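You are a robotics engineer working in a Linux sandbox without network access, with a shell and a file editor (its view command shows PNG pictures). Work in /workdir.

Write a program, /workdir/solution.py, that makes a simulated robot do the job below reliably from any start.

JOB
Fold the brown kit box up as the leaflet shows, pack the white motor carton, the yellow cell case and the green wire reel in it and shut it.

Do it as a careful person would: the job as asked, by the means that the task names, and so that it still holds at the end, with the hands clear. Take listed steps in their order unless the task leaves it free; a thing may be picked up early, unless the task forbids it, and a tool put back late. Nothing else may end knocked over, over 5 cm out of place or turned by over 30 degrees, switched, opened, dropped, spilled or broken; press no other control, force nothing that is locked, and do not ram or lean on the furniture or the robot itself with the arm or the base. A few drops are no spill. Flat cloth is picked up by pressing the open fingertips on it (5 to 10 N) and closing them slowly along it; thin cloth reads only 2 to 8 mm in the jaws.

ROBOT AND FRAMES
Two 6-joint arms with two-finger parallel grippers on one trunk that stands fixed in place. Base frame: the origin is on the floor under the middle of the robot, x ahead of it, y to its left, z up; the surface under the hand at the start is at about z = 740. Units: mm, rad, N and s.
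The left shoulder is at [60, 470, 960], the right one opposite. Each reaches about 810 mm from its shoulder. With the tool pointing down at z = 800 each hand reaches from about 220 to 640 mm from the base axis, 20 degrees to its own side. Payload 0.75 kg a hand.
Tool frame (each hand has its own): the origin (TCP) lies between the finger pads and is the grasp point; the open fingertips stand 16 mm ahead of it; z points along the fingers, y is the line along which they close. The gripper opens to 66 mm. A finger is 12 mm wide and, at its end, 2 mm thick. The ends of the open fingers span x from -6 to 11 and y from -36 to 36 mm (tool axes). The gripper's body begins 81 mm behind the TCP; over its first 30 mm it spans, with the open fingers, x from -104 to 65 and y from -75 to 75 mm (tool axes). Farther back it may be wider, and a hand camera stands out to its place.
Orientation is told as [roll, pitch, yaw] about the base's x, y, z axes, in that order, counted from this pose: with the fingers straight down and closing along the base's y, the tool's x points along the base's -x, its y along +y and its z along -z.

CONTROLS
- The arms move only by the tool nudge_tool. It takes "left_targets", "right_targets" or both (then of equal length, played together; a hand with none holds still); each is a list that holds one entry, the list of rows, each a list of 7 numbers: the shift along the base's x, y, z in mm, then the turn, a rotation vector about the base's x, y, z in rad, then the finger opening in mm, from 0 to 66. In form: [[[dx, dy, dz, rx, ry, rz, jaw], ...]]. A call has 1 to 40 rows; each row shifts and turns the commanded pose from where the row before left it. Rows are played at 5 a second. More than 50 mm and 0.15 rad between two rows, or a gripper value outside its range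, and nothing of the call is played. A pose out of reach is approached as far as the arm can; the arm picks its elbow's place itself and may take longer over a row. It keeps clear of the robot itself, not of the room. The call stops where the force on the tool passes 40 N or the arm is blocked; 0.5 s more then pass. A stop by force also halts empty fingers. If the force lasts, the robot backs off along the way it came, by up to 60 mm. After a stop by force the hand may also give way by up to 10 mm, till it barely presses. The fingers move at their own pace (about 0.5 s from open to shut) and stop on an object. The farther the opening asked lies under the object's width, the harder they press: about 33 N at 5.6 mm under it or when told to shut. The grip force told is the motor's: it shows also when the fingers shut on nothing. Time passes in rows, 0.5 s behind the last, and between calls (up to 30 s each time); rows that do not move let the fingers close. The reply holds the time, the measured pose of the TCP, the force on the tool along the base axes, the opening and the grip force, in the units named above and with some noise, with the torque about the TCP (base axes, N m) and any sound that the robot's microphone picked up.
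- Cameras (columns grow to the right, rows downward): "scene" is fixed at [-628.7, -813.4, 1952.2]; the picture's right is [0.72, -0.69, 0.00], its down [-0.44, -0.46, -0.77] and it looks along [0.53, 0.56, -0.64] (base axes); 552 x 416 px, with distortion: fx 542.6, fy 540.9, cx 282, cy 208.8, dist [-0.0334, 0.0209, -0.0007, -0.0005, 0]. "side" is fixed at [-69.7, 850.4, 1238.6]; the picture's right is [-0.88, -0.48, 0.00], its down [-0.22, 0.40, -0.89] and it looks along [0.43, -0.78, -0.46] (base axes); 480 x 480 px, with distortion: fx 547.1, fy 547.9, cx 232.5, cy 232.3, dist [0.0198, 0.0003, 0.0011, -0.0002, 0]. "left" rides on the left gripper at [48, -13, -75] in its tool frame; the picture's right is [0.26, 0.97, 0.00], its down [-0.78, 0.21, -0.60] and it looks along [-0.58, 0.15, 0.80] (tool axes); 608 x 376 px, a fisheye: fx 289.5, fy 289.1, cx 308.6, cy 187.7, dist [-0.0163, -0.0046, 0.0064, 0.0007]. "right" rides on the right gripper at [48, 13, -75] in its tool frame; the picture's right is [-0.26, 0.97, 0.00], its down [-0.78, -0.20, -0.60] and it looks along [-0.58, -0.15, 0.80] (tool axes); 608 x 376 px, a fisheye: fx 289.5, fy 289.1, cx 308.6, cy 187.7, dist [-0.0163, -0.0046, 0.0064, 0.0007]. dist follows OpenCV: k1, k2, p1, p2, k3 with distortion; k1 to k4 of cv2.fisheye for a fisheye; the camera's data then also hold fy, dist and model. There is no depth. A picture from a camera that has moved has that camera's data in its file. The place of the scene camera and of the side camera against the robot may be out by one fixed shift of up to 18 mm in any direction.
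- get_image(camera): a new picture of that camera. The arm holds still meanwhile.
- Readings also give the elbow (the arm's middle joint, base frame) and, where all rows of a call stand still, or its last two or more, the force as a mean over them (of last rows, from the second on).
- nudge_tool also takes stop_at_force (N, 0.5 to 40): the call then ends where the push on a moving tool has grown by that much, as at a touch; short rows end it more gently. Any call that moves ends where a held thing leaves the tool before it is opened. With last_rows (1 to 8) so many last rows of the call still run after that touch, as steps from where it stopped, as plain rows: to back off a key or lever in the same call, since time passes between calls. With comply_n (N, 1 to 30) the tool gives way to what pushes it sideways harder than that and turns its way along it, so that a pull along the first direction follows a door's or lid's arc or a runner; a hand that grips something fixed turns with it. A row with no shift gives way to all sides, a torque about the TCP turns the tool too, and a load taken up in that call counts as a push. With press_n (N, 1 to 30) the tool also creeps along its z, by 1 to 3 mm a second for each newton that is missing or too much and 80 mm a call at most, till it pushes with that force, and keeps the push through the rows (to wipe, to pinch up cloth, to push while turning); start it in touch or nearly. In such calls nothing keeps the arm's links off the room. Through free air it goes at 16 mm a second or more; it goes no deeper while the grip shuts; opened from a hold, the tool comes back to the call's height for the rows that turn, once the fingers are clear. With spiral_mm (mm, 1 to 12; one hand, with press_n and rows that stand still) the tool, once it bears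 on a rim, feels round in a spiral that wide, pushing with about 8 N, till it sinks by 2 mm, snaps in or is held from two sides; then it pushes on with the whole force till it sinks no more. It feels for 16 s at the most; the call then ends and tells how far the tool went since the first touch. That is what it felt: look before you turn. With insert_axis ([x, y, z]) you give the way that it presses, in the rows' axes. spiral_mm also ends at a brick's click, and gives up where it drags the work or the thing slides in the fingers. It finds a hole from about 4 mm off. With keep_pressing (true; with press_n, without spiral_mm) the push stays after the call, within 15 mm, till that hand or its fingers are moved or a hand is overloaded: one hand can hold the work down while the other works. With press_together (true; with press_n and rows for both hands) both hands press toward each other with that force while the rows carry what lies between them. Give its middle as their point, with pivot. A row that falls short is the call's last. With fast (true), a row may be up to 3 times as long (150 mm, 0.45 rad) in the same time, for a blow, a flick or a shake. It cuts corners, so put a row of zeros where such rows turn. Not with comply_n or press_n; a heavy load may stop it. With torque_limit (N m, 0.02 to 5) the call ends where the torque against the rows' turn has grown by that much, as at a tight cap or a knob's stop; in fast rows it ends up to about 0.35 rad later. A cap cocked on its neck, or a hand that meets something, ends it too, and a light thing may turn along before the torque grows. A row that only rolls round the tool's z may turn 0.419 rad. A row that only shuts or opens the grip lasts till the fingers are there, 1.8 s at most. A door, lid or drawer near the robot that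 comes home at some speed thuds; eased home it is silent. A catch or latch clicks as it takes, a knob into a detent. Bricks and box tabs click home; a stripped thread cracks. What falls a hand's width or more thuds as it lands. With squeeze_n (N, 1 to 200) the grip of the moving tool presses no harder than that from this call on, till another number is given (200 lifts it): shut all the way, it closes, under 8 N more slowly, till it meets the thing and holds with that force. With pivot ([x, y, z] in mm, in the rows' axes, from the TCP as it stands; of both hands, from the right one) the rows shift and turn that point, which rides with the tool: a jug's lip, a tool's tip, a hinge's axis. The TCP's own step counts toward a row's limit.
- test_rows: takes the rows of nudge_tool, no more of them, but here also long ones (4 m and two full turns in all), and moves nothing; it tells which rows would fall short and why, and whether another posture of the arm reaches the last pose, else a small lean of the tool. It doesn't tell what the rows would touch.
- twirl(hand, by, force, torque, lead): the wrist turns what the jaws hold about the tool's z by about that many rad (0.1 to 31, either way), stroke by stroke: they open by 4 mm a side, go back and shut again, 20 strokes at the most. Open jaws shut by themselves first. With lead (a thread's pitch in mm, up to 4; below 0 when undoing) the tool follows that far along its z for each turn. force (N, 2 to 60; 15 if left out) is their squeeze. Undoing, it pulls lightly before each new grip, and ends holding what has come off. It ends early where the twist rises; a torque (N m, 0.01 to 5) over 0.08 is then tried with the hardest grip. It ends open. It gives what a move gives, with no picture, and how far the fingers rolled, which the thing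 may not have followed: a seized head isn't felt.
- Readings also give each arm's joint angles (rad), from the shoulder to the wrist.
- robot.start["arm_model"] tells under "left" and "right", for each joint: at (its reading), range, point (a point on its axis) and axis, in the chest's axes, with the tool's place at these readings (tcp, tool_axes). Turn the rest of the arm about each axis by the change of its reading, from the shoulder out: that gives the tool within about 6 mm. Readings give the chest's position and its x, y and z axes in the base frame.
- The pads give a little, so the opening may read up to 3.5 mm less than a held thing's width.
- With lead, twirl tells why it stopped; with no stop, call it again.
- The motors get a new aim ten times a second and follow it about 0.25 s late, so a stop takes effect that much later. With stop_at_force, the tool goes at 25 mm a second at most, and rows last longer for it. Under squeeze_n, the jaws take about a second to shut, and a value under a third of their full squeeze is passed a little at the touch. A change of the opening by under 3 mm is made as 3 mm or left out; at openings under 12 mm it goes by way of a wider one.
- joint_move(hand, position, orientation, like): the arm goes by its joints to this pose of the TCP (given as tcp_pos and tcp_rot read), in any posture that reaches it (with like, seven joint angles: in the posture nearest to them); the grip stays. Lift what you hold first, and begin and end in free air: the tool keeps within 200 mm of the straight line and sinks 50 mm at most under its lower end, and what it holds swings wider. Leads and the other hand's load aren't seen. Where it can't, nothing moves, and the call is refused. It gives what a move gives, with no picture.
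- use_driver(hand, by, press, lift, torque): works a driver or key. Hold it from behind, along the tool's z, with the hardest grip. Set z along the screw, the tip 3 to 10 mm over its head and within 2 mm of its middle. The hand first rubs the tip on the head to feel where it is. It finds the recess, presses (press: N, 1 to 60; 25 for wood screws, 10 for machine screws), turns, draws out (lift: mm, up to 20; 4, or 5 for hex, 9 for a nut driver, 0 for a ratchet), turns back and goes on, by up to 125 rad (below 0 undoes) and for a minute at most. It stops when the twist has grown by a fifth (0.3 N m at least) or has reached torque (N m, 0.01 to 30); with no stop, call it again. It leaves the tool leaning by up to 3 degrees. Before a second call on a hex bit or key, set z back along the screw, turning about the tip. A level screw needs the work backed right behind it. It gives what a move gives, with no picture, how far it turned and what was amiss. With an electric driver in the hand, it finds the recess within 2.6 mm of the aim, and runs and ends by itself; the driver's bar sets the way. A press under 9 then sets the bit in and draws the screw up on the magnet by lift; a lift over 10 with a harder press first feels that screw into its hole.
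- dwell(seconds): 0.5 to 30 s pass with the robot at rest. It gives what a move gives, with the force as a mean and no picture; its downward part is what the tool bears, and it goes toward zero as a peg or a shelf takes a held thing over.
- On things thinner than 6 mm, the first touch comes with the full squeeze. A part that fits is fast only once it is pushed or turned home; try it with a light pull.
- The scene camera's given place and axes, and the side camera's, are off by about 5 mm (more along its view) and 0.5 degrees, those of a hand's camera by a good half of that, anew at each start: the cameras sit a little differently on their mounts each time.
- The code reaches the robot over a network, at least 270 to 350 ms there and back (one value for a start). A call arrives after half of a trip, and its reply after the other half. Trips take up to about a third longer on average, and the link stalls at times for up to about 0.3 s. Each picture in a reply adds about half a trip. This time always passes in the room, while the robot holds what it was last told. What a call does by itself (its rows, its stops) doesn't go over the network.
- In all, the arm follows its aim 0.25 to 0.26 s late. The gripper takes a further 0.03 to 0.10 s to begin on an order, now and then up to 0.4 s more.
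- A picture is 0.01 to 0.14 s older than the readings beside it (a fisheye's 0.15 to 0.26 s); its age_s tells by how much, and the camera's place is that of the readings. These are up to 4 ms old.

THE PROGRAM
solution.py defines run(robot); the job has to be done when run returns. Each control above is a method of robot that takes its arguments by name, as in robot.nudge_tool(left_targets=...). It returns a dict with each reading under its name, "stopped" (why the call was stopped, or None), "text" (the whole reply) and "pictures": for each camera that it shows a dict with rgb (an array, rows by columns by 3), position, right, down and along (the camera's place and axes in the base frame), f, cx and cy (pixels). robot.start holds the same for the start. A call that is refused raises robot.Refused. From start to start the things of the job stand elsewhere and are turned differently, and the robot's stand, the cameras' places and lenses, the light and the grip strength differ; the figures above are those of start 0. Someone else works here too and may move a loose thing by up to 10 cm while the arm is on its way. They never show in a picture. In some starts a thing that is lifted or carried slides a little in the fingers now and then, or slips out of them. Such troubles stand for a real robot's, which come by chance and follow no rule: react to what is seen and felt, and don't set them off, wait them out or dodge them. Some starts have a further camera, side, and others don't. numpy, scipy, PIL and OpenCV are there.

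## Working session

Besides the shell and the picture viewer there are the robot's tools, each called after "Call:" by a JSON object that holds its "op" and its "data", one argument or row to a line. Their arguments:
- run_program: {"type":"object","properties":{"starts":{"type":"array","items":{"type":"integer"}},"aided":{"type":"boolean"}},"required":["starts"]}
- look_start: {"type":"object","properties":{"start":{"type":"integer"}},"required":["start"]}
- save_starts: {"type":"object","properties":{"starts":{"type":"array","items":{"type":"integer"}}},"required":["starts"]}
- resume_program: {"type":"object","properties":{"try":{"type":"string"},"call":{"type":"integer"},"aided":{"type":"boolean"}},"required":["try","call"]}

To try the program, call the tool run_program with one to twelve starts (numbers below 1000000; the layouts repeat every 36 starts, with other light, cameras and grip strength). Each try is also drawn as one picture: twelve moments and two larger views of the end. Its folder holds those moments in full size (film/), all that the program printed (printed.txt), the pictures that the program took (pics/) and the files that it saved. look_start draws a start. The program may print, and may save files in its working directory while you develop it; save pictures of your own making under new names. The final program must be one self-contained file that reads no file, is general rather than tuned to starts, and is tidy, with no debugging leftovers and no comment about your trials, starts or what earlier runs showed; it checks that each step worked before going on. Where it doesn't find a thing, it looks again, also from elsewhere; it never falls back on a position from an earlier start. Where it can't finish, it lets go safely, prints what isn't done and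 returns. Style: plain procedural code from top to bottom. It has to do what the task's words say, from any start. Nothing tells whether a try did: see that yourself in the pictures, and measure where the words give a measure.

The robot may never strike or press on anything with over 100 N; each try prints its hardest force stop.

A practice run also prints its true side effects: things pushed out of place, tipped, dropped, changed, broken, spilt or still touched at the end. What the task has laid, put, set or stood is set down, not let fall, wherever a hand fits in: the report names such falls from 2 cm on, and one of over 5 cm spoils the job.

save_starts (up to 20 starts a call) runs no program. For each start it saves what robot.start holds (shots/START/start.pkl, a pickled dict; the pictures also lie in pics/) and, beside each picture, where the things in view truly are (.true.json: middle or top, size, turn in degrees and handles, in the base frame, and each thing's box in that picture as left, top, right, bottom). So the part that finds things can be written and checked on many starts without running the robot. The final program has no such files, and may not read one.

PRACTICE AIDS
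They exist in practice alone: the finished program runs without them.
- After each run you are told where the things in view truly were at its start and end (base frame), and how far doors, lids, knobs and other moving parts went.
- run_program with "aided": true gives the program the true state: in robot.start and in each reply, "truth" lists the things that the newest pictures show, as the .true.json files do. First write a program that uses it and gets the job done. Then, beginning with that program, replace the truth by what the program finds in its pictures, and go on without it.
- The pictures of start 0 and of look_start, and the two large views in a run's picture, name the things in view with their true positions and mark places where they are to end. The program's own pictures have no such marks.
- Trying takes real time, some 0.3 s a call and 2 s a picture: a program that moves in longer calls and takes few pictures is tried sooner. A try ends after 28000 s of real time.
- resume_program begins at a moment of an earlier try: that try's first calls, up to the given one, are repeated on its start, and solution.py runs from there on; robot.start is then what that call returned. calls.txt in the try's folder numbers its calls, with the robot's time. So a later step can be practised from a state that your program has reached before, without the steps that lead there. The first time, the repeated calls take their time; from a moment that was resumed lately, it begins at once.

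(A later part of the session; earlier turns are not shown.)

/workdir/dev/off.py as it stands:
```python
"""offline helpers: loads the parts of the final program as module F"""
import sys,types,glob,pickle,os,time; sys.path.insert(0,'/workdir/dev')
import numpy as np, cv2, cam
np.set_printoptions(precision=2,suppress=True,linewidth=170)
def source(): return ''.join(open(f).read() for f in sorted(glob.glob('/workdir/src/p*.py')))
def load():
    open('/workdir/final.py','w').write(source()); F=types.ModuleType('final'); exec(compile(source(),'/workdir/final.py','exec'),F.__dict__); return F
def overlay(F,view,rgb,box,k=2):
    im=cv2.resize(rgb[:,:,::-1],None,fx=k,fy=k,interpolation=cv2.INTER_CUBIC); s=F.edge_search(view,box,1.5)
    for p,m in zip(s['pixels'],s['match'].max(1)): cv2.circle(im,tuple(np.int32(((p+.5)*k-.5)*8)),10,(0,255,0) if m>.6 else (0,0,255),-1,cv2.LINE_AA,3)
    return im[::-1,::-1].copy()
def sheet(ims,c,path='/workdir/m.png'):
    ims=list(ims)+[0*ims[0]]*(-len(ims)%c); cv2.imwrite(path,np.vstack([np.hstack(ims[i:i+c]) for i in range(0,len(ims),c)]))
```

```bash
cd /workdir; cat src/p5_look.py; cat dev/harness.py; cat dev/ed.py dev/l.sh dev/ll.sh; ls dev
```

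```text
# ---------------------------------------------------------------- looking

def both_pictures(spots, toward, tilt, distance):
    travel({hand: watching(hand, spots[hand], toward * SIDE[hand], tilt, distance) for hand in SIDE})
    return [take_picture(hand) for hand in SIDE]


def survey():
    """Finds the flat blank on the table, roughly, looking again from elsewhere if need be."""
    views = []
    for x, y, tilt in ((370, 170, 0), (430, 120, 10), (360, 260, -6)):
        views += both_pictures({hand: (x, y * SIDE[hand]) for hand in SIDE}, 0, tilt, 390)
        for guess in blank_guesses(views):
            fits = [blank_in_view(view, guess) for view in views[-2:]]
            box, _, found, _ = max(fits, key=lambda fit: fit[2] / (fit[3] + 20))
            if any(fit[2] > 0.84 * fit[3] + 5 for fit in fits):
                BOX.clear()
                BOX.update(dict.fromkeys(list(PANELS)[1:], 0.0), x=box['x'], y=box['y'], yaw=box['yaw'])
                return views
    raise Trouble('the flat box was not found')


def fingertip_pixels(view, calibration):
    """Where the outer corners of the open fingertips show, if the camera sits on its mount as the calibration says."""
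    place, axes = nominal_mount(view['hand'])
    on_mount = {**view, 'eye': place + calibration[6:9], 'axes': rotation(calibration[9:]) @ axes}
    return project(on_mount, np.array([[7.3, 34.1, 16.1], [7.3, -34.1, 16.1]]))


def fingertips_seen(view):
    """The same corners in the part of the picture that has always been dark."""
    dark, usual = np.argwhere(ARM[view['hand']]['brightest'] < -0.9)[:, ::-1], fingertip_pixels(view, np.zeros(12))
    corners = []
    for corner, opposite in (usual, usual[::-1]):
        near = dark[np.linalg.norm(dark - corner, axis=1) < 45]
        out = near @ unit(unit(opposite - corner) - [0, 0.8])
        corners.append(near[out > out.max() - 1].mean(0))
    return np.array(corners)


def apparent_pose(view, calibration, place):
    """The pose in which a view, placed as it is, shows the blank, if this calibration and place are the true ones."""
    eye, axes = camera_pose(view['hand'], view['q'], calibration)
    error = view['axes'] @ axes.T
    middle = view['eye'] + error @ (np.r_[place[:2], TABLE + 1.5] - eye) - [0, 0, TABLE + 1.5]
    return np.r_[middle, Rotation.from_matrix(error @ turn('z', place[2])).as_euler('XYZ', degrees=True)]


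def solve_calibration(views):
    """Fits both arms' joint offsets, their cameras' mounts and the blank's place; tells how well each view agrees."""
    sightings = []
    for view in views:
        box, information, found, count = blank_in_view(view, BOX)
        if found > 0.82 * count + 5:
            spread = np.linalg.inv(information + np.eye(6) * 1e-4) * 2 + np.diag([0.5, 0.5, 0.5, 0.1, 0.1, 0.1]) ** 2
            pose = np.array([box[name] for name in ('x', 'y', 'z', 'roll', 'pitch', 'yaw')])
            sightings.append((view, pose, np.linalg.inv(np.linalg.cholesky(spread))))
    usual = np.tile([0.03] * 3 + [0.05] * 3 + [2.5] * 3 + [0.005] * 3, 2)
    fingers = {view['hand']: (view, fingertips_seen(view)) for view in views[:2]}

    def misfits(numbers):
        arms = dict(zip(SIDE, (numbers[:24] * usual).reshape(2, 12)))
        errors = [apparent_pose(view, arms[view['hand']], numbers[24:]) - pose for view, pose, _ in sightings]
        tips = [(fingertip_pixels(view, arms[hand]) - seen).ravel() / 0.2 for hand, (view, seen) in fingers.items()]
        return np.concatenate([numbers[:24], *tips] + [weigh @ np.r_[error[:5], wrapped(error[5])]
                                                       for error, (_, _, weigh) in zip(errors, sightings)])

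    result = least_squares(misfits, np.r_[np.zeros(24), BOX['x'], BOX['y'], BOX['yaw']], loss='soft_l1', f_scale=2)
    BOX.update(zip(('x', 'y', 'yaw'), result.x[24:]))
    for hand, calibration in zip(SIDE, (result.x[:24] * usual).reshape(2, 12)):
        ARM[hand]['calibration'] = calibration
    for view in views:
        view['eye'], view['axes'] = camera_pose(view['hand'], view['q'], ARM[view['hand']]['calibration'])
    return [(view['hand'], np.sqrt(np.mean(error ** 2)))
            for (view, _, _), error in zip(sightings, result.fun[32:].reshape(-1, 6))]


def calibrate():
    """Looks at the flat blank in many postures to learn where the fingertips truly are. Returns the views."""
    for _ in range(3):
        views = survey()
        if abs(wrapped(BOX['yaw'])) < 90:
            take_over(-LINK['mirror'])
            views = survey()
        ends = {'left': world([0, -20, 0]), 'right': world([0, 190, 0])}
        for hand, s in SIDE.items():
            travel({OTHER[hand]: watching(OTHER[hand], (420, -400 * s), 0, 10, 330)})
            views.append(take_picture(OTHER[hand]))
            spot = np.clip(ends[hand][0], 370, 470), s * np.clip(s * ends[hand][1], 40, 220)
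            for toward, tilt, roll, distance in ((0, -22, 0, 250), (-45, 0, 0, 300), (-90, 32, 0, 270), (-100, 0, 0, 220),
                                                 (-90, 25, -90, 250), (0, 15, 0, 210), (-90, 25, 90, 250),
                                                 (50, -15, 0, 260), (100, 0, 0, 230), (70, 25, 0, 260)):
                pose = watching(hand, spot, toward * s, tilt, distance, roll * s)
                if comfortable(hand, *pose[:2]) and pose[0][0] > 285:
                    travel({hand: pose})
                    views.append(take_picture(hand))
        solve_calibration(views)
        agreeing = [hand for hand, misfit in solve_calibration(views) if misfit < 2.5]
        if min(agreeing.count(hand) for hand in SIDE) >= 6:
            LINK['seen'] = dict(BOX)
            return views
    raise Trouble('the cameras could not be calibrated on the flat box')


def post(hand, toward=90):
    """Where a hand waits, out of the other's way and with the box in view."""
    return watching(hand, (410, 10 + 140 * SIDE[hand]), -toward * SIDE[hand], 18, 400)


def poses_between(start, goal, step=6):
    """The box's places along a slide to the goal."""
    shift = {'x': goal['x'] - start['x'], 'y': goal['y'] - start['y'], 'yaw': wrapped(goal['yaw'] - start['yaw'])}
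    count = int((np.hypot(shift['x'], shift['y']) + 2 * abs(shift['yaw'])) / step) + 1
    return [{key: start[key] + k * shift[key] for key in shift} for k in np.linspace(0, 1, count + 1)[1:]]


def match_score(views, box, name):
    """How well the edges of a panel and of those that hang on it show. Flat edges count less: shadows look like them."""
    family = [name]
    for other, panel in PANELS.items():
        family += [other] * (panel[0] in family)
    own = np.isin(MARK_PANEL, [list(PANELS).index(member) for member in family])
    searches = [edge_search(view, box, 1.5) for view in views]
    return sum((s['match'].max(1).clip(0, 1.4 - 0.4 * s['flat']) - 0.55) @ (own[s['keep']] * np.minimum(s['facing'] / 0.25, 1) ** 2)
               for s in searches)


def likely_folds(views, box, name):
    """The ways in which a crease may stand; the front wall's three creases go together, as do back wall, lid and wings."""
    if name == 'front':
        names = 'front', 'top', 'inner'
        keys = [(0, 0, 0), (0, 1, 15), (15, 15, 40), (44, 52, 58), (52, 38, 78)] + [(90, 86, 94)] * (box[name] > 80)
    elif name == 'back':
        names = 'back', 'lid', 'wing+', 'wing-'
        keys = [(*key, *wings) for key in ((0, 0), (18, 8), (37, 17), (45, 28), (48, 40), (65, 42))
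                for wings in ((box['wing+'], box['wing-']), (25, 25))] + [(90, lid, 88, 88) for lid in (56, 71, 80, 90)]
    else:
        return [{**box, name: angle} for angle in np.arange(-48.0 if 'ear' in name else 0.0, 97, 3)]
    return [fit_box(views, {**box, **dict(zip(names, key))}, dict.fromkeys(names, 4), (10, 6, 3))[0] for key in keys]


def locate(views):
    """The box where it should be, else on its way there, else anywhere near; and the share of its edges that show."""
    steps = sorted(np.mgrid[-100:101:50, -100:101:50, -22:23:22].reshape(3, -1).T, key=np.linalg.norm)
    around = [{key: BOX[key] + change for key, change in zip(('x', 'y', 'yaw'), step)} for step in steps]
    best = BOX, 0
    for place in around[:1] + poses_between(BOX, LINK['seen'], 30) + around[1:]:
        box, _, found, count = fit_box(views, {**BOX, **place}, {'x': 20, 'y': 20, 'yaw': 6}, (24, 12, 6, 3))
        best = max(best, (box, found / (count + 10)), key=lambda fit: fit[1])
        if best[1] > 0.83:
            break
    return best


def look(*changed):
    """Sees the box from both sides and updates its place and its creases; the named creases may stand anyhow."""
    for headings in ((45, 90) if changed else (90,), (20, 60, 90)):
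        views = []
        for toward in headings:
            travel({hand: post(hand, toward) for hand in SIDE})
            views += [take_picture(hand) for hand in SIDE]
        box = locate(views)[0]
        for name in changed:
            box = max(likely_folds(views, box, name), key=lambda guess: match_score(views, guess, name))
        creases = [name for name in list(PANELS)[1:] if abs(box[name] - BOX[name]) > 0 or name in changed]
        spread = {'x': 10, 'y': 10, 'yaw': 3, **{name: 2 for name in creases if abs(box[name]) > 20}}
        box, _, found, count = fit_box(views, box, spread, (6, 3))
        if found > 0.75 * count:
            LINK['seen'] = dict(box)
            BOX.update(box)
            return views
    raise Trouble('the box is not to be seen')


def glance(hand):
    """Corrects the box's place from where this hand stands."""
    box, _, found, count = fit_box([take_picture(hand)], BOX, {'x': 6, 'y': 6, 'yaw': 1}, (16, 8, 4, 3))
    if found < 0.7 * count:
        raise Trouble('the box is not where it was')
    BOX.update(box)

"""dev wrapper round the final program: logging, truth, resume. MODE: 'truth' replaces what look() finds."""
import sys,pickle,glob,copy,time,traceback; sys.path.insert(0,'/workdir/dev')
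import numpy as np, cv2, off, boxm
F=off.load(); H=dict(n=0,rec=[],true=None,items={},pics=0); T0=time.time()
NAMES={'wire reel':'green wire reel','motor carton':'white motor carton','cell case':'yellow cell case'}
OLD={n:n.replace('front ear','fear').replace('back ear','bear') for n in list(F.PANELS)[1:]}
def log(*a):
    with open('log.txt','a') as f: print(*a,file=f)
def f1(v,n=1): return '['+' '.join(f'{a:.{n}f}' for a in v)+']'
def state(): return copy.deepcopy(dict(ARM={h:{k:v for k,v in a.items() if k!='brightest'} for h,a in F.ARM.items()},BOX=F.BOX,ITEM=F.ITEM,mirror=F.LINK['mirror'],true=H['true'],items=H['items'],off=H.get('off'),seen=F.LINK.get('seen')))
def true_box():
    b=H['true']; m=F.LINK['mirror']
    if not b: return None
    sw=lambda n:n if m>0 or n[-1] not in'+-' else n[:-1]+('-' if n[-1]=='+' else '+')
    return dict(x=b['x'],y=b['y']*m,yaw=np.degrees(b['yaw']) if m>0 else 180-np.degrees(b['yaw']),**{n:np.degrees(b.get(OLD[sw(n)],0)) for n in OLD})
def true_item(n):
    t=H['items'].get(n); m=F.LINK['mirror']; return t and np.array([t['centre'][0],t['centre'][1]*m,t['yaw']*m,t['centre'][2],t['tilt']])
def fresh(n): return OLD[n if F.LINK['mirror']>0 or n[-1] not in'+-' else n[:-1]+('-' if n[-1]=='+' else '+')] in H['fresh']
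def take_truth(r):
    if 'truth' in r:
        T={t['name']:t for t in r['truth']}; H['true']=boxm.box_from_truth(T,H['true']); H['T']=T; H.setdefault('fresh',set()).update(k for k,v in boxm.TN.items() if 'brown kit box '+v in T)
        H['items'].update({n:T[m] for n,m in NAMES.items() if m in T})
def where():
    f=[x for x in traceback.extract_stack() if x.filename.endswith('final.py') and x.name not in('follow','travel','lift','work','take_picture','both_pictures','<lambda>','<listcomp>','both')]
    return (f[-1].name+':'+str(f[-1].lineno)) if f else '-'
class Proxy:
    def __init__(s,robot): s.r=robot; s.start=robot.start; s.Refused=robot.Refused
    def nudge_tool(s,**kw):
        k=H.get('split'); keys=[a for a in kw if a.endswith('_targets')]; n=len(kw[keys[0]][0])
        if not k or any(x.name in('travel','pin','lift') for x in traceback.extract_stack()[-4:]): return s.one(**kw)
        text=''
        for i in range(0,n,k):
            r=s.one(**{**kw,**{a:[kw[a][0][i:i+k]] for a in keys}}); text+=r['text']; s.get_image(H.get('cam','scene')); t=true_box(); log('      row',min(i+k,n),f1([t['x'],t['y'],t['yaw']%360]),angles(t))
            if r['stopped']: break
        return {**r,'text':text}
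    def one(s,**kw):
        try: r=s.r.nudge_tool(**kw)
        except s.Refused as e: H['n']+=1; log(H['n'],where(),'REFUSED',str(e)[:200]); raise
        H['n']+=1; F.LINK['reply']=r; out=[]; tb=true_box() if 0 else F.BOX; B=F.turn('z',tb.get('yaw',0))
        for h in F.SIDE:
            if F.real(h)+'_targets' in kw:
                p,R=F.tip_pose(h,F.joints(h)); a,Ra=F.aim(h); f=np.array(r[F.real(h)+'_force'])*[1,F.LINK['mirror'],1]
                out.append(f"{h[0]} {f1(F.local(p) if F.BOX else p)} d{f1((p-a)@B)} r{f1(np.degrees(F.rotvec(R@Ra.T))@B)} F{f1(f@B,0)} g{F.gap(h)}")
        extra=[l for l in r['text'].split('\n') if l and not l.startswith(('t:','left_','right_','chest','left joints','right joints','stop'))]
        free=any(x.name=='travel' for x in traceback.extract_stack()[-5:])
        log(H['n'],('go ' if free else '')+where(),' | '.join(out),(r['stopped'] or '')[:90],extra or '')
        H['rec'].append(dict(kind='move',n=H['n'],free=free,at=where(),r={k:v for k,v in r.items() if k not in('pictures','truth')},hands=[h for h in F.SIDE if F.real(h)+'_targets' in kw],st=state())); return r
    def dwell(s,**kw): H['n']+=1; return s.r.dwell(**kw)
    def get_image(s,camera):
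        r=s.r.get_image(camera=camera); H['n']+=1; take_truth(r); p=dict(r['pictures'][camera]); p['rgb']=cv2.imencode('.png',p['rgb'])[1]
        H['rec'].append(dict(kind='pic',n=H['n'],cam=camera,at=where(),pic=p,st=state(),box=true_box(),items={n:true_item(n) for n in NAMES})); return r
def angles(b,t=None): return ' '.join(f"{OLD[n]}={b[n]:.0f}"+(f"/{t[n]:.0f}"+'?'*(not fresh(n)) if t else '') for n in OLD if abs(b[n])>3 or t and abs(t[n])>3)
def checkpoint():
    H['rec'].append(dict(kind='mark',n=H['n'],st=state(),bright={h:F.ARM[h]['brightest'] for h in F.SIDE} if not any(x['kind']=='mark' for x in H['rec']) else None,r={k:v for k,v in F.LINK['reply'].items() if k not in('pictures','truth')}))
def install(mode):
    look0,cal0,solve0,find0=F.look,F.calibrate,F.solve_calibration,F.find_item
    def look(*c):
        before=dict(F.BOX); seen=dict(F.LINK['seen']); H['fresh']=set(); v=look0(*c); t=true_box(); b=F.BOX
        H['rec'].append(dict(kind='look',n=H['n'],before=before,after=dict(b),changed=c,true=t,fresh=[n for n in OLD if fresh(n)],seen=seen))
        if t:
            log(H['n'],'LOOK',c,f1([t['x'],t['y'],t['yaw']%360]),'err',f1([b['x']-t['x'],b['y']-t['y'],F.wrapped(b['yaw']-t['yaw'])]),angles(b,t))
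            if 'truth' in mode:
                o=H.get('off',np.zeros(2)); e=np.array([b['x']-t['x'],b['y']-t['y']])-o; b.update({n:t[n] for n in OLD if fresh(n)})
                if np.abs(e).max()>5 or abs(F.wrapped(b['yaw']-t['yaw']))>2: log('   LOOK pose replaced'); b.update(x=t['x']+o[0],y=t['y']+o[1],yaw=t['yaw'])
                F.LINK['seen']=dict(b)
        else: log(H['n'],'LOOK',c,f1([b['x'],b['y'],b['yaw']%360]),angles(b))
        checkpoint(); return v
    def solve(views):
        r=solve0(views); t=true_box(); b=F.BOX
        log(H['n'],'CAL',len(views),' '.join(f'{h[0]}{m:.1f}' for h,m in r),'err',t and f1([b['x']-t['x'],b['y']-t['y'],F.wrapped(b['yaw']-t['yaw'])]))
        if t: H['off']=np.array([b['x']-t['x'],b['y']-t['y']])
        for h in F.SIDE: c=F.ARM[h]['calibration']; log('   ',h,f1(c[:6]*1000),f1(c[6:9]),f1(c[9:]*1000))
        return r
    def find(view,name,*a):
        p,s=find0(view,name,*a); t=true_item(name)
        if a: log(H['n'],'ITEM',name,f1(p),f'{s:.2f}','true',t is not None and f1(t))
        return p,s
    def glance(h):
        b0=dict(F.BOX)
        try: glance0(h)
        finally:
            t=true_box(); b=F.BOX; o=H.get('off',np.zeros(2))
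            log(H['n'],'GLANCE',h,'moved',f1([b[k]-b0[k] for k in('x','y','yaw')]),'err',t and f1([b['x']-t['x']-o[0],b['y']-t['y']-o[1],F.wrapped(b['yaw']-t['yaw'])]))
    glance0=F.glance; F.glance=glance
    F.look,F.solve_calibration,F.find_item=look,solve,find
def go(robot,mode='',run=None,then=None):
    """run: folder number to resume from (at the robot's current call); then: what to do instead of F.run"""
    install(mode); P=Proxy(robot); take_truth(robot.start)
    try:
        if robot.start['t']>0 and run:
            rec=pickle.load(open(glob.glob(f"/workdir/runs/{run[0]}_start{__import__(chr(111)+chr(115)).getcwd().split(chr(116))[-1]}/rec.pkl")[0],'rb')); marks=[x for x in rec if x['kind']=='mark']; x=[x for x in marks if x['n']==run[1]][-1]; st=x['st']
            F.LINK.update(robot=P,reply=x['r'],heard='',mirror=st['mirror']); F.ARM.update(st['ARM']); F.BOX.update(st['BOX']); F.ITEM.update(st['ITEM']); H.update(n=run[1],true=st['true'],items=st['items'],off=st['off']); F.LINK['seen']=st['seen']
            for h in F.SIDE: F.ARM[h]['brightest']=marks[0]['bright'][h]
            checkpoint(); then()
        elif then: F.LINK.update(robot=P,reply=robot.start,heard=''); F.take_over(1); then()
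        else: F.run(P)
    except F.Trouble as e: log('TROUBLE',e); print('trouble',e)
    except Exception: log(traceback.format_exc()); raise
    finally: log('wall',round(time.time()-T0),'t',F.LINK['reply']['t']); pickle.dump(H['rec'],open('rec.pkl','wb'))
def T(tag,names=('front','top','inner','front ear+','front ear-'),cam='scene'):
    F.LINK['robot'].get_image(cam); t=true_box(); log('   T',tag,f1([t['x'],t['y'],t['yaw']%360]),' '.join(f'{t[n]:.0f}' for n in names))
def ex(code): F.__dict__.update(T=T,H=H,log=log,checkpoint=checkpoint,f1=f1,true_box=true_box); exec(compile(code,'final.py','exec'),F.__dict__)
import glob
def sub(old,new,count=1):
    hits=[f for f in sorted(glob.glob('/workdir/src/p*.py')) if old in open(f).read()]
    assert len(hits)==1,(len(hits),old[:70]); s=open(hits[0]).read(); assert count==0 or s.count(old)==count,(s.count(old),old[:70]); open(hits[0],'w').write(s.replace(old,new))
def func(name,new):
    import re
    for f in sorted(glob.glob('/workdir/src/p*.py')):
        s=open(f).read(); m=re.search(r'^def '+name+r'\(.*?(?=^\S|\Z)',s[:],re.S|re.M)
        if m:
            a=s.index('def '+name+'(') if s.startswith('def '+name+'(') else s.index('\ndef '+name+'(')+1; r=re.search(r'\n(?=\S)',s[a:]); b=a+r.end() if r else len(s)
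            tail='\n\n\n' if r else '\n\n'
            open(f,'w').write(s[:a]+(new.strip('\n')+tail if new.strip() else '')+s[b:]); return
    raise KeyError(name)
# log of a run without free moves: sh dev/l.sh RUN|- [regex] [lo hi]
python - "$@" <<'P'
import sys,glob,re
d=sorted(glob.glob('/workdir/runs/*'))[-1] if sys.argv[1]=='-' else glob.glob("/workdir/runs/*"+sys.argv[1].replace("/","_start")+("" if "/" in sys.argv[1] else "_*"))[0]
pat=sys.argv[2] if len(sys.argv)>2 else '.'; lo=int(sys.argv[3]) if len(sys.argv)>3 else 0; hi=int(sys.argv[4]) if len(sys.argv)>4 else 99999; print('==',d[14:])
for l in open(d+'/log.txt'):
    w=l.split()
    if not w or not re.search(pat,l) or (w[0].isdigit() and (not lo<=int(w[0])<=hi or (w[1]=='go' and 'go' not in pat and 'stopped' not in l and 'REFUSED' not in l))): continue
    print(re.sub(r'\.0\b','',l.rstrip()).replace('the force on the tool passed its limit','force')[:int(__import__("os").environ.get("W",230))])
P
W=${W:-260} sh /workdir/dev/l.sh "$@" | sed -E 's/front=9[0-9] top=[0-9]+ inner=[0-9]+//; s/[fb]ear.=(8[5-9]|9[0-2])( |$)//g; s/side.=(89|9[0-2]) //g; s/ r\[[^]]*\]//g'
__pycache__
ang.sh
base.py
boxm.py
cache.py
cal2.py
cal3.py
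cal4.py
cal5.py
cam.py
coll.py
ctl.py
dry.py
dry2.py
e.py
e1.py
e2.py
ed.py
ev.py
ev.sh
evb.py
fing.py
fk1.py
fk2.py
fk3.py
flatfit.py
harness.py
it.py
it2.py
l.sh
l2.sh
l3.sh
layouts.py
lg.py
ll.sh
looks.py
mock.py
off.py
ov.py
p6_old.txt
pins2.py
pins3.py
pinsearch.py
prim.py
prim_055.py
prim_old.py
resid.py
rob.py
sf.py
sheet.py
sight.pkl
src_ctx12
src_ctx13
t.py
trim.py
trim2.py
trim3.py
trim4.py
trim5.py
trim6.py
x1.py
x13.py
```

```bash
cd /workdir; cp -r src dev/src_ctx14; cat dev/trim6.py; echo ------; cat dev/trim5.py | head -60; cat dev/sf.py
```

```text
from trim import *
import glob
def model(h,q,way):
    t=F.droop(h,q)/np.maximum(F.SAG,1e-9); return (np.array([0,3.67,-9.3,0,-1.8,0])+np.array([0,2.54,3.73,12.35,8.6,59])*t-way*(np.array([2.4,8,2.8,1.7,3.9,3.2])+np.array([0,1.33,.9,0,0,0])*np.abs(t)))/1000
for run in ('093_start12','093_start7','093_start0','093_start5','087_start2','087_start1'):
    rec=[x for x in pickle.load(open(f'/workdir/runs/{run}/rec.pkl','rb')) if x['kind']=='move']
    for i,x in enumerate(rec):
        if x['r']['stopped']:
            F.LINK['mirror']=x['st']['mirror']
            for h in F.SIDE:
                F.LINK['reply']=x['r']; q=F.joints(h); nx=rec[i+1]; y=next((y for y in rec[i+1:] if y['free'] and h in y['hands']),None)
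                if y is None or any(z['r']['stopped'] for z in rec if x['n']<z['n']<=y['n']): continue
                a=y['st']['ARM'][h]; F.LINK['reply']=y['r']; q2=F.joints(h); qc=F.inverse(h,*a['command'],q2); c=jac(h,q2)@(q2-qc-model(h,q2,a['way']))
                assumed=jac(h,q)@(-a['trim']-F.droop(h,q)); print(run[4:],x['n'],h,x['at'],x['r']['stopped'][15:40],'true cmd - measured',np.round((assumed+c)*[1,1,1,1e3,1e3,1e3]),'droop',np.round((jac(h,q)@model(h,q,np.zeros(6)))[:3]))
------
from trim import *
import scipy.sparse as sp
S=[]
for run in ('093_start12','093_start7','093_start0','093_start5','087_start1','087_start2','087_start3'):
    for h,D in data(run).items():
        D=[d for d in D if d['seg']==0 and d['n']>5]
        for d in D: d['J']=jac(h,d['q']); d['tau']=F.droop(h,d['q'])/np.maximum(F.SAG,1e-9)
        S.append((run,h,D))
W=1/np.array([2,5,6,5,6,5])*1000
def feats(d,per,k):
    w=d['way']; t=d['tau']; f=np.zeros((6,6*4+len(S)*2))
    for j in range(6): f[j,4*j:4*j+4]=[w[j]*1e-3,w[j]*abs(t[j])*1e-3*(j in(1,2)),t[j]*1e-3,0]
    if per: f[1,24+2*k]=w[1]*1e-3; f[2,25+2*k]=w[2]*1e-3
    return f
for per in (0,):
    A=[];b=[];I=[]
    for k,(run,h,D) in enumerate(S):
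        for d in D:
            c=np.zeros((6,12*len(S))); Ji=np.linalg.inv(d['J']); c[:,12*k:12*k+6]=Ji; c[:,12*k+6:12*k+12]=Ji*d['n']/300
            A.append(np.c_[feats(d,per,k),c]); b.append(d['e']+F.droop(h,d['q'])-F.DEAD_BAND*d['way']); I.append((d,k))
    A,b=np.array(A),np.array(b); T=np.array([d['tell'] for d,_ in I]); M=(A*W[None,:,None])[T]; n=M.shape[1]; reg=np.zeros(n); reg[24:24+2*len(S)]=.15; reg[:24]=1e-3
    x=np.linalg.lstsq(np.r_[M,np.diag(reg)],np.r_[(b*W)[T],np.zeros(n)],rcond=None)[0]; R=b-A@x; E=np.array([d['J']@r for (d,_),r in zip(I,R)])
    print(np.round(x[:24].reshape(6,4),2),np.round(np.sqrt((E[:,:3]**2).mean(0)),2),[round(1000*R[:,j][T[:,j]].std(),1) for j in range(6)],[round(1000*R[:,j][~T[:,j]].std(),1) for j in range(6)],T.mean(0).round(2))
    if per: print([(r[4:]+h[0],*np.round(x[24+2*k:26+2*k]).astype(int).tolist()) for k,(r,h,_) in enumerate(S)])
    print(np.round(x[-12*len(S):].reshape(-1,12)[:,6:9].T))
print(np.percentile([d['tau'] for _,_,D in S for d in D],[5,50,95],axis=0).round(1))
import glob,pickle,sys,re; sys.path.insert(0,'/workdir/dev')
import off,numpy as np
F=off.load(); d=sorted(glob.glob('/workdir/runs/*'))[-1]; rec=pickle.load(open(d+'/rec.pkl','rb')); name=sys.argv[1]; hand,_,crease,out=F.FLAPS[name][:4]
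for i,x in enumerate(rec[:-1]):
    if x['kind']=='move' and x['at'].startswith('start_flap') and not x['free'] and rec[i+1]['kind']=='pic':
        F.LINK['mirror']=x['st']['mirror']; F.ARM.update(x['st']['ARM']); F.BOX.update(x['st']['BOX']); F.LINK['reply']=x['r']; tip,ax=F.tip_pose(hand,F.joints(hand)); g=F.gap(hand)
        fr=F.turn('z',out); c=(F.local(tip)-[*crease,0])@fr; a=ax[:,1]@F.turned(fr); a*=np.sign(a[0]); b=rec[i+1]['box']
        print(x['n'],'in %.1f %.1f out %.1f %.1f'%(*(c-a*g/2)[::2],*(c+a*g/2)[::2]),'roll %.1f'%np.degrees(np.arcsin(a[2])),'F %.0f %.0f %.0f'%tuple(np.array(x['r'][hand+'_force'])@F.turned(fr)),'grip',x['r'][hand+'_gripper_force'],'| %.1f box %.1f %.1f %.1f'%(b[name],b['x'],b['y'],b['yaw']%360))
```

```bash
cd /workdir; cat dev/trim.py; echo -----; cat dev/trim4.py; echo
```

```text
import off,pickle,sys,numpy as np
F=off.load(); np.set_printoptions(linewidth=200,suppress=True)
def jac(h,q):
    tcp,_,P,A=F.chain(h,q); return np.r_[np.cross(A,tcp-P).T,A.T]
def data(run):
    rec=pickle.load(open(f'/workdir/runs/{run}/rec.pkl','rb')); out={h:[] for h in F.SIDE}; seg=0; prev={}; m0=None
    for x in rec:
        if x['kind']!='move': continue
        F.LINK.update(mirror=x['st']['mirror'],reply=x['r'])
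        if m0!=F.LINK['mirror']: m0=F.LINK['mirror']; out={h:[] for h in F.SIDE}
        if x['r']['stopped']: seg+=1
        for h in F.SIDE:
            a=x['st']['ARM'][h]; q=F.joints(h)
            if h in x['hands'] and x['free'] and not x['r']['stopped'] and h in prev and np.abs(q-a['q']).max()<0.08:
                qc=F.inverse(h,*a['command'],q)
                if qc is not None: out[h].append(dict(n=x['n'],seg=seg,q=q,e=q-(qc+F.droop(h,q)-F.DEAD_BAND*a['way']),tell=(np.abs(a['way'])>.9)&(np.abs(q-prev[h])>.001),trim=a['trim'],err=q-a['q'],at=x['at'],cmd=a['command'],aim=a['q'],way=a['way'],lost='lost' in a,load=a['load']))
            prev[h]=q
    return out
if __name__=='__main__':
  for run in sys.argv[1:]:
    for h,D in data(run).items():
        print(run,h,len(D),'trim',[np.round(D[i]['trim']*1000).astype(int).tolist() for i in (1,len(D)//4,len(D)//2,3*len(D)//4,-1)])
        E=np.array([jac(h,d['q'])@d['err'] for d in D]); print('     present err rms mm',np.round(np.sqrt((E[:,:3]**2).mean(0)),1),'joint',np.round(1000*np.sqrt(np.mean([d['err']**2 for d in D],0)),1))
        S=sorted({d['seg'] for d in D}); W=1/np.array([1.5,6,3,1.5,2,1.5])*1000
        for use_t in (0,1):
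            A=np.concatenate([(np.concatenate([np.linalg.inv(jac(h,d['q']))*(d['seg']==s) for s in S]+[np.eye(6)*use_t],1)*W[:,None])[d['tell']] for d in D[1:]]); b=np.concatenate([(d['e']*W)[d['tell']] for d in D[1:]])
            x=np.linalg.lstsq(A,b,rcond=None)[0]; R=np.array([d['e']-np.linalg.solve(jac(h,d['q']),x[6*S.index(d['seg']):][:6])-use_t*x[-6:] for d in D[1:]]); E=np.array([jac(h,d['q'])@r for d,r in zip(D[1:],R)])
            print('     fit',use_t,np.round(np.sqrt((E[:,:3]**2).mean(0)),1),'joint',np.round(1000*np.sqrt((R**2).mean(0)),1),'t',np.round(x[-6:]*1000),'c',[np.round(x[6*i:6*i+6]*[1,1,1,1e3,1e3,1e3]).astype(int).tolist() for i in range(len(S))])
-----
from trim import *
import scipy.sparse as sp
S=[]
for run in ('093_start12','093_start7','093_start0','093_start5','087_start1','087_start2','087_start3'):
    for h,D in data(run).items():
        D=[d for d in D if d['seg']==0 and d['n']>5]
        for d in D: d['J']=jac(h,d['q']); d['tau']=F.droop(h,d['q'])/np.maximum(F.SAG,1e-9)
        S.append((run,h,D))
W=1/np.array([2,5,6,5,6,5])*1000
def feats(d,per,k):
    w=d['way']; t=d['tau']; f=np.zeros((6,6*4+len(S)*2))
    for j in range(6): f[j,4*j:4*j+4]=[w[j]*1e-3,w[j]*abs(t[j])*1e-3*(j in(1,2)),t[j]*1e-3,1e-3*(j in(1,2,4))]
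    if per: f[1,24+2*k]=w[1]*1e-3; f[2,25+2*k]=w[2]*1e-3
    return f
for per in (0,1):
    A=[];b=[];I=[]
    for k,(run,h,D) in enumerate(S):
        for d in D:
            c=np.zeros((6,12*len(S))); Ji=np.linalg.inv(d['J']); c[:,12*k:12*k+6]=Ji; c[:,12*k+6:12*k+12]=Ji*d['n']/300
            A.append(np.c_[feats(d,per,k),c]); b.append(d['e']+F.droop(h,d['q'])-F.DEAD_BAND*d['way']); I.append((d,k))
    A,b=np.array(A),np.array(b); T=np.array([d['tell'] for d,_ in I]); M=(A*W[None,:,None])[T]; n=M.shape[1]; reg=np.zeros(n); reg[24:24+2*len(S)]=.15; reg[:24]=1e-3
    x=np.linalg.lstsq(np.r_[M,np.diag(reg)],np.r_[(b*W)[T],np.zeros(n)],rcond=None)[0]; R=b-A@x; E=np.array([d['J']@r for (d,_),r in zip(I,R)])
    print(np.round(x[:24].reshape(6,4),2),np.round(np.sqrt((E[:,:3]**2).mean(0)),2),[round(1000*R[:,j][T[:,j]].std(),1) for j in range(6)],[round(1000*R[:,j][~T[:,j]].std(),1) for j in range(6)],T.mean(0).round(2))
    if per: print([(r[4:]+h[0],*np.round(x[24+2*k:26+2*k]).astype(int).tolist()) for k,(r,h,_) in enumerate(S)])
    print(np.round(x[-12*len(S):].reshape(-1,12)[:,6:9].T))
print(np.percentile([d['tau'] for _,_,D in S for d in D],[5,50,95],axis=0).round(1))
```

```bash
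cd /workdir; cat dev/layouts.py | head -40; ls shots | head -50 | tr '\n' ' '; ls shots/7 shots/7/*; python - <<'P'
import json,glob
d=json.load(open(glob.glob('/workdir/shots/7/pics/*scene.true.json')[0]))
for t in d if isinstance(d,list) else d['things']: print({k:v for k,v in t.items() if k not in('box',)} if 'kit box' not in t['name'] else t['name'])
P
```

```text
import sys; sys.path.insert(0,'/workdir/dev')
from boxm import *; import cam
ims=[]; res=5.
for s in range(36):
    st=cam.start(s); im=cam.topdown(st['pictures']['scene'],50,850,-700,700,res=res)[:,:,::-1].copy(); T=cam.truth(s)
    px=lambda x,y:(int((700-y)/res),int((850-x)/res))
    cv2.rectangle(im,px(536,281),px(264,-269),(0,255,255),1)
    for n,c in(('white motor carton',(255,0,0)),('yellow cell case',(0,0,255)),('green wire reel',(0,255,0))):
        if n in T: cv2.circle(im,px(*T[n]['centre'][:2]),8,c,1)
    cv2.putText(im,str(s),(2,12),0,.45,(255,255,255),1); ims.append(im)
cv2.imwrite('/workdir/m.png',np.vstack([np.hstack(ims[i:i+6]) for i in range(0,36,6)]))
0 1 10 11 12 13 14 15 16 17 18 19 2 20 21 22 23 24 25 26 27 28 29 3 30 31 32 33 34 35 4 5 6 7 8 9 shots/7/start.pkl

shots/7:
pics
start.pkl

shots/7/pics:
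000_left.json
000_left.png
000_left.true.json
000_right.json
000_right.png
000_right.true.json
000_scene.json
000_scene.png
000_scene.true.json
000_side.json
000_side.png
000_side.true.json
brown kit box
{'name': 'white motor carton', 'centre': [691.0, 274.0, 755.0], 'size': [78.0, 36.0, 30.0], 'yaw': -141.0, 'tilt': 0, 'foot_top_z': [740.0, 770.0]}
brown kit box inside
{'name': 'yellow cell case', 'centre': [391.0, -355.0, 751.0], 'size': [74.0, 42.0, 22.0], 'yaw': 157.0, 'tilt': 0, 'foot_top_z': [740.0, 762.0]}
{'name': 'green wire reel', 'centre': [371.0, 304.0, 754.0], 'size': [54.0, 54.0, 28.0], 'yaw': -40.0, 'tilt': 0, 'foot_top_z': [740.0, 768.0]}
brown kit box right front ear
brown kit box right side
brown kit box front wall
brown kit box wall top
brown kit box lid
brown kit box inner wall
brown kit box back wall
brown kit box right lid wing
brown kit box right back ear
brown kit box left lid wing
brown kit box left back ear
```

```bash
cd /workdir; python dev/layouts.py
```

```text
(no output)
```

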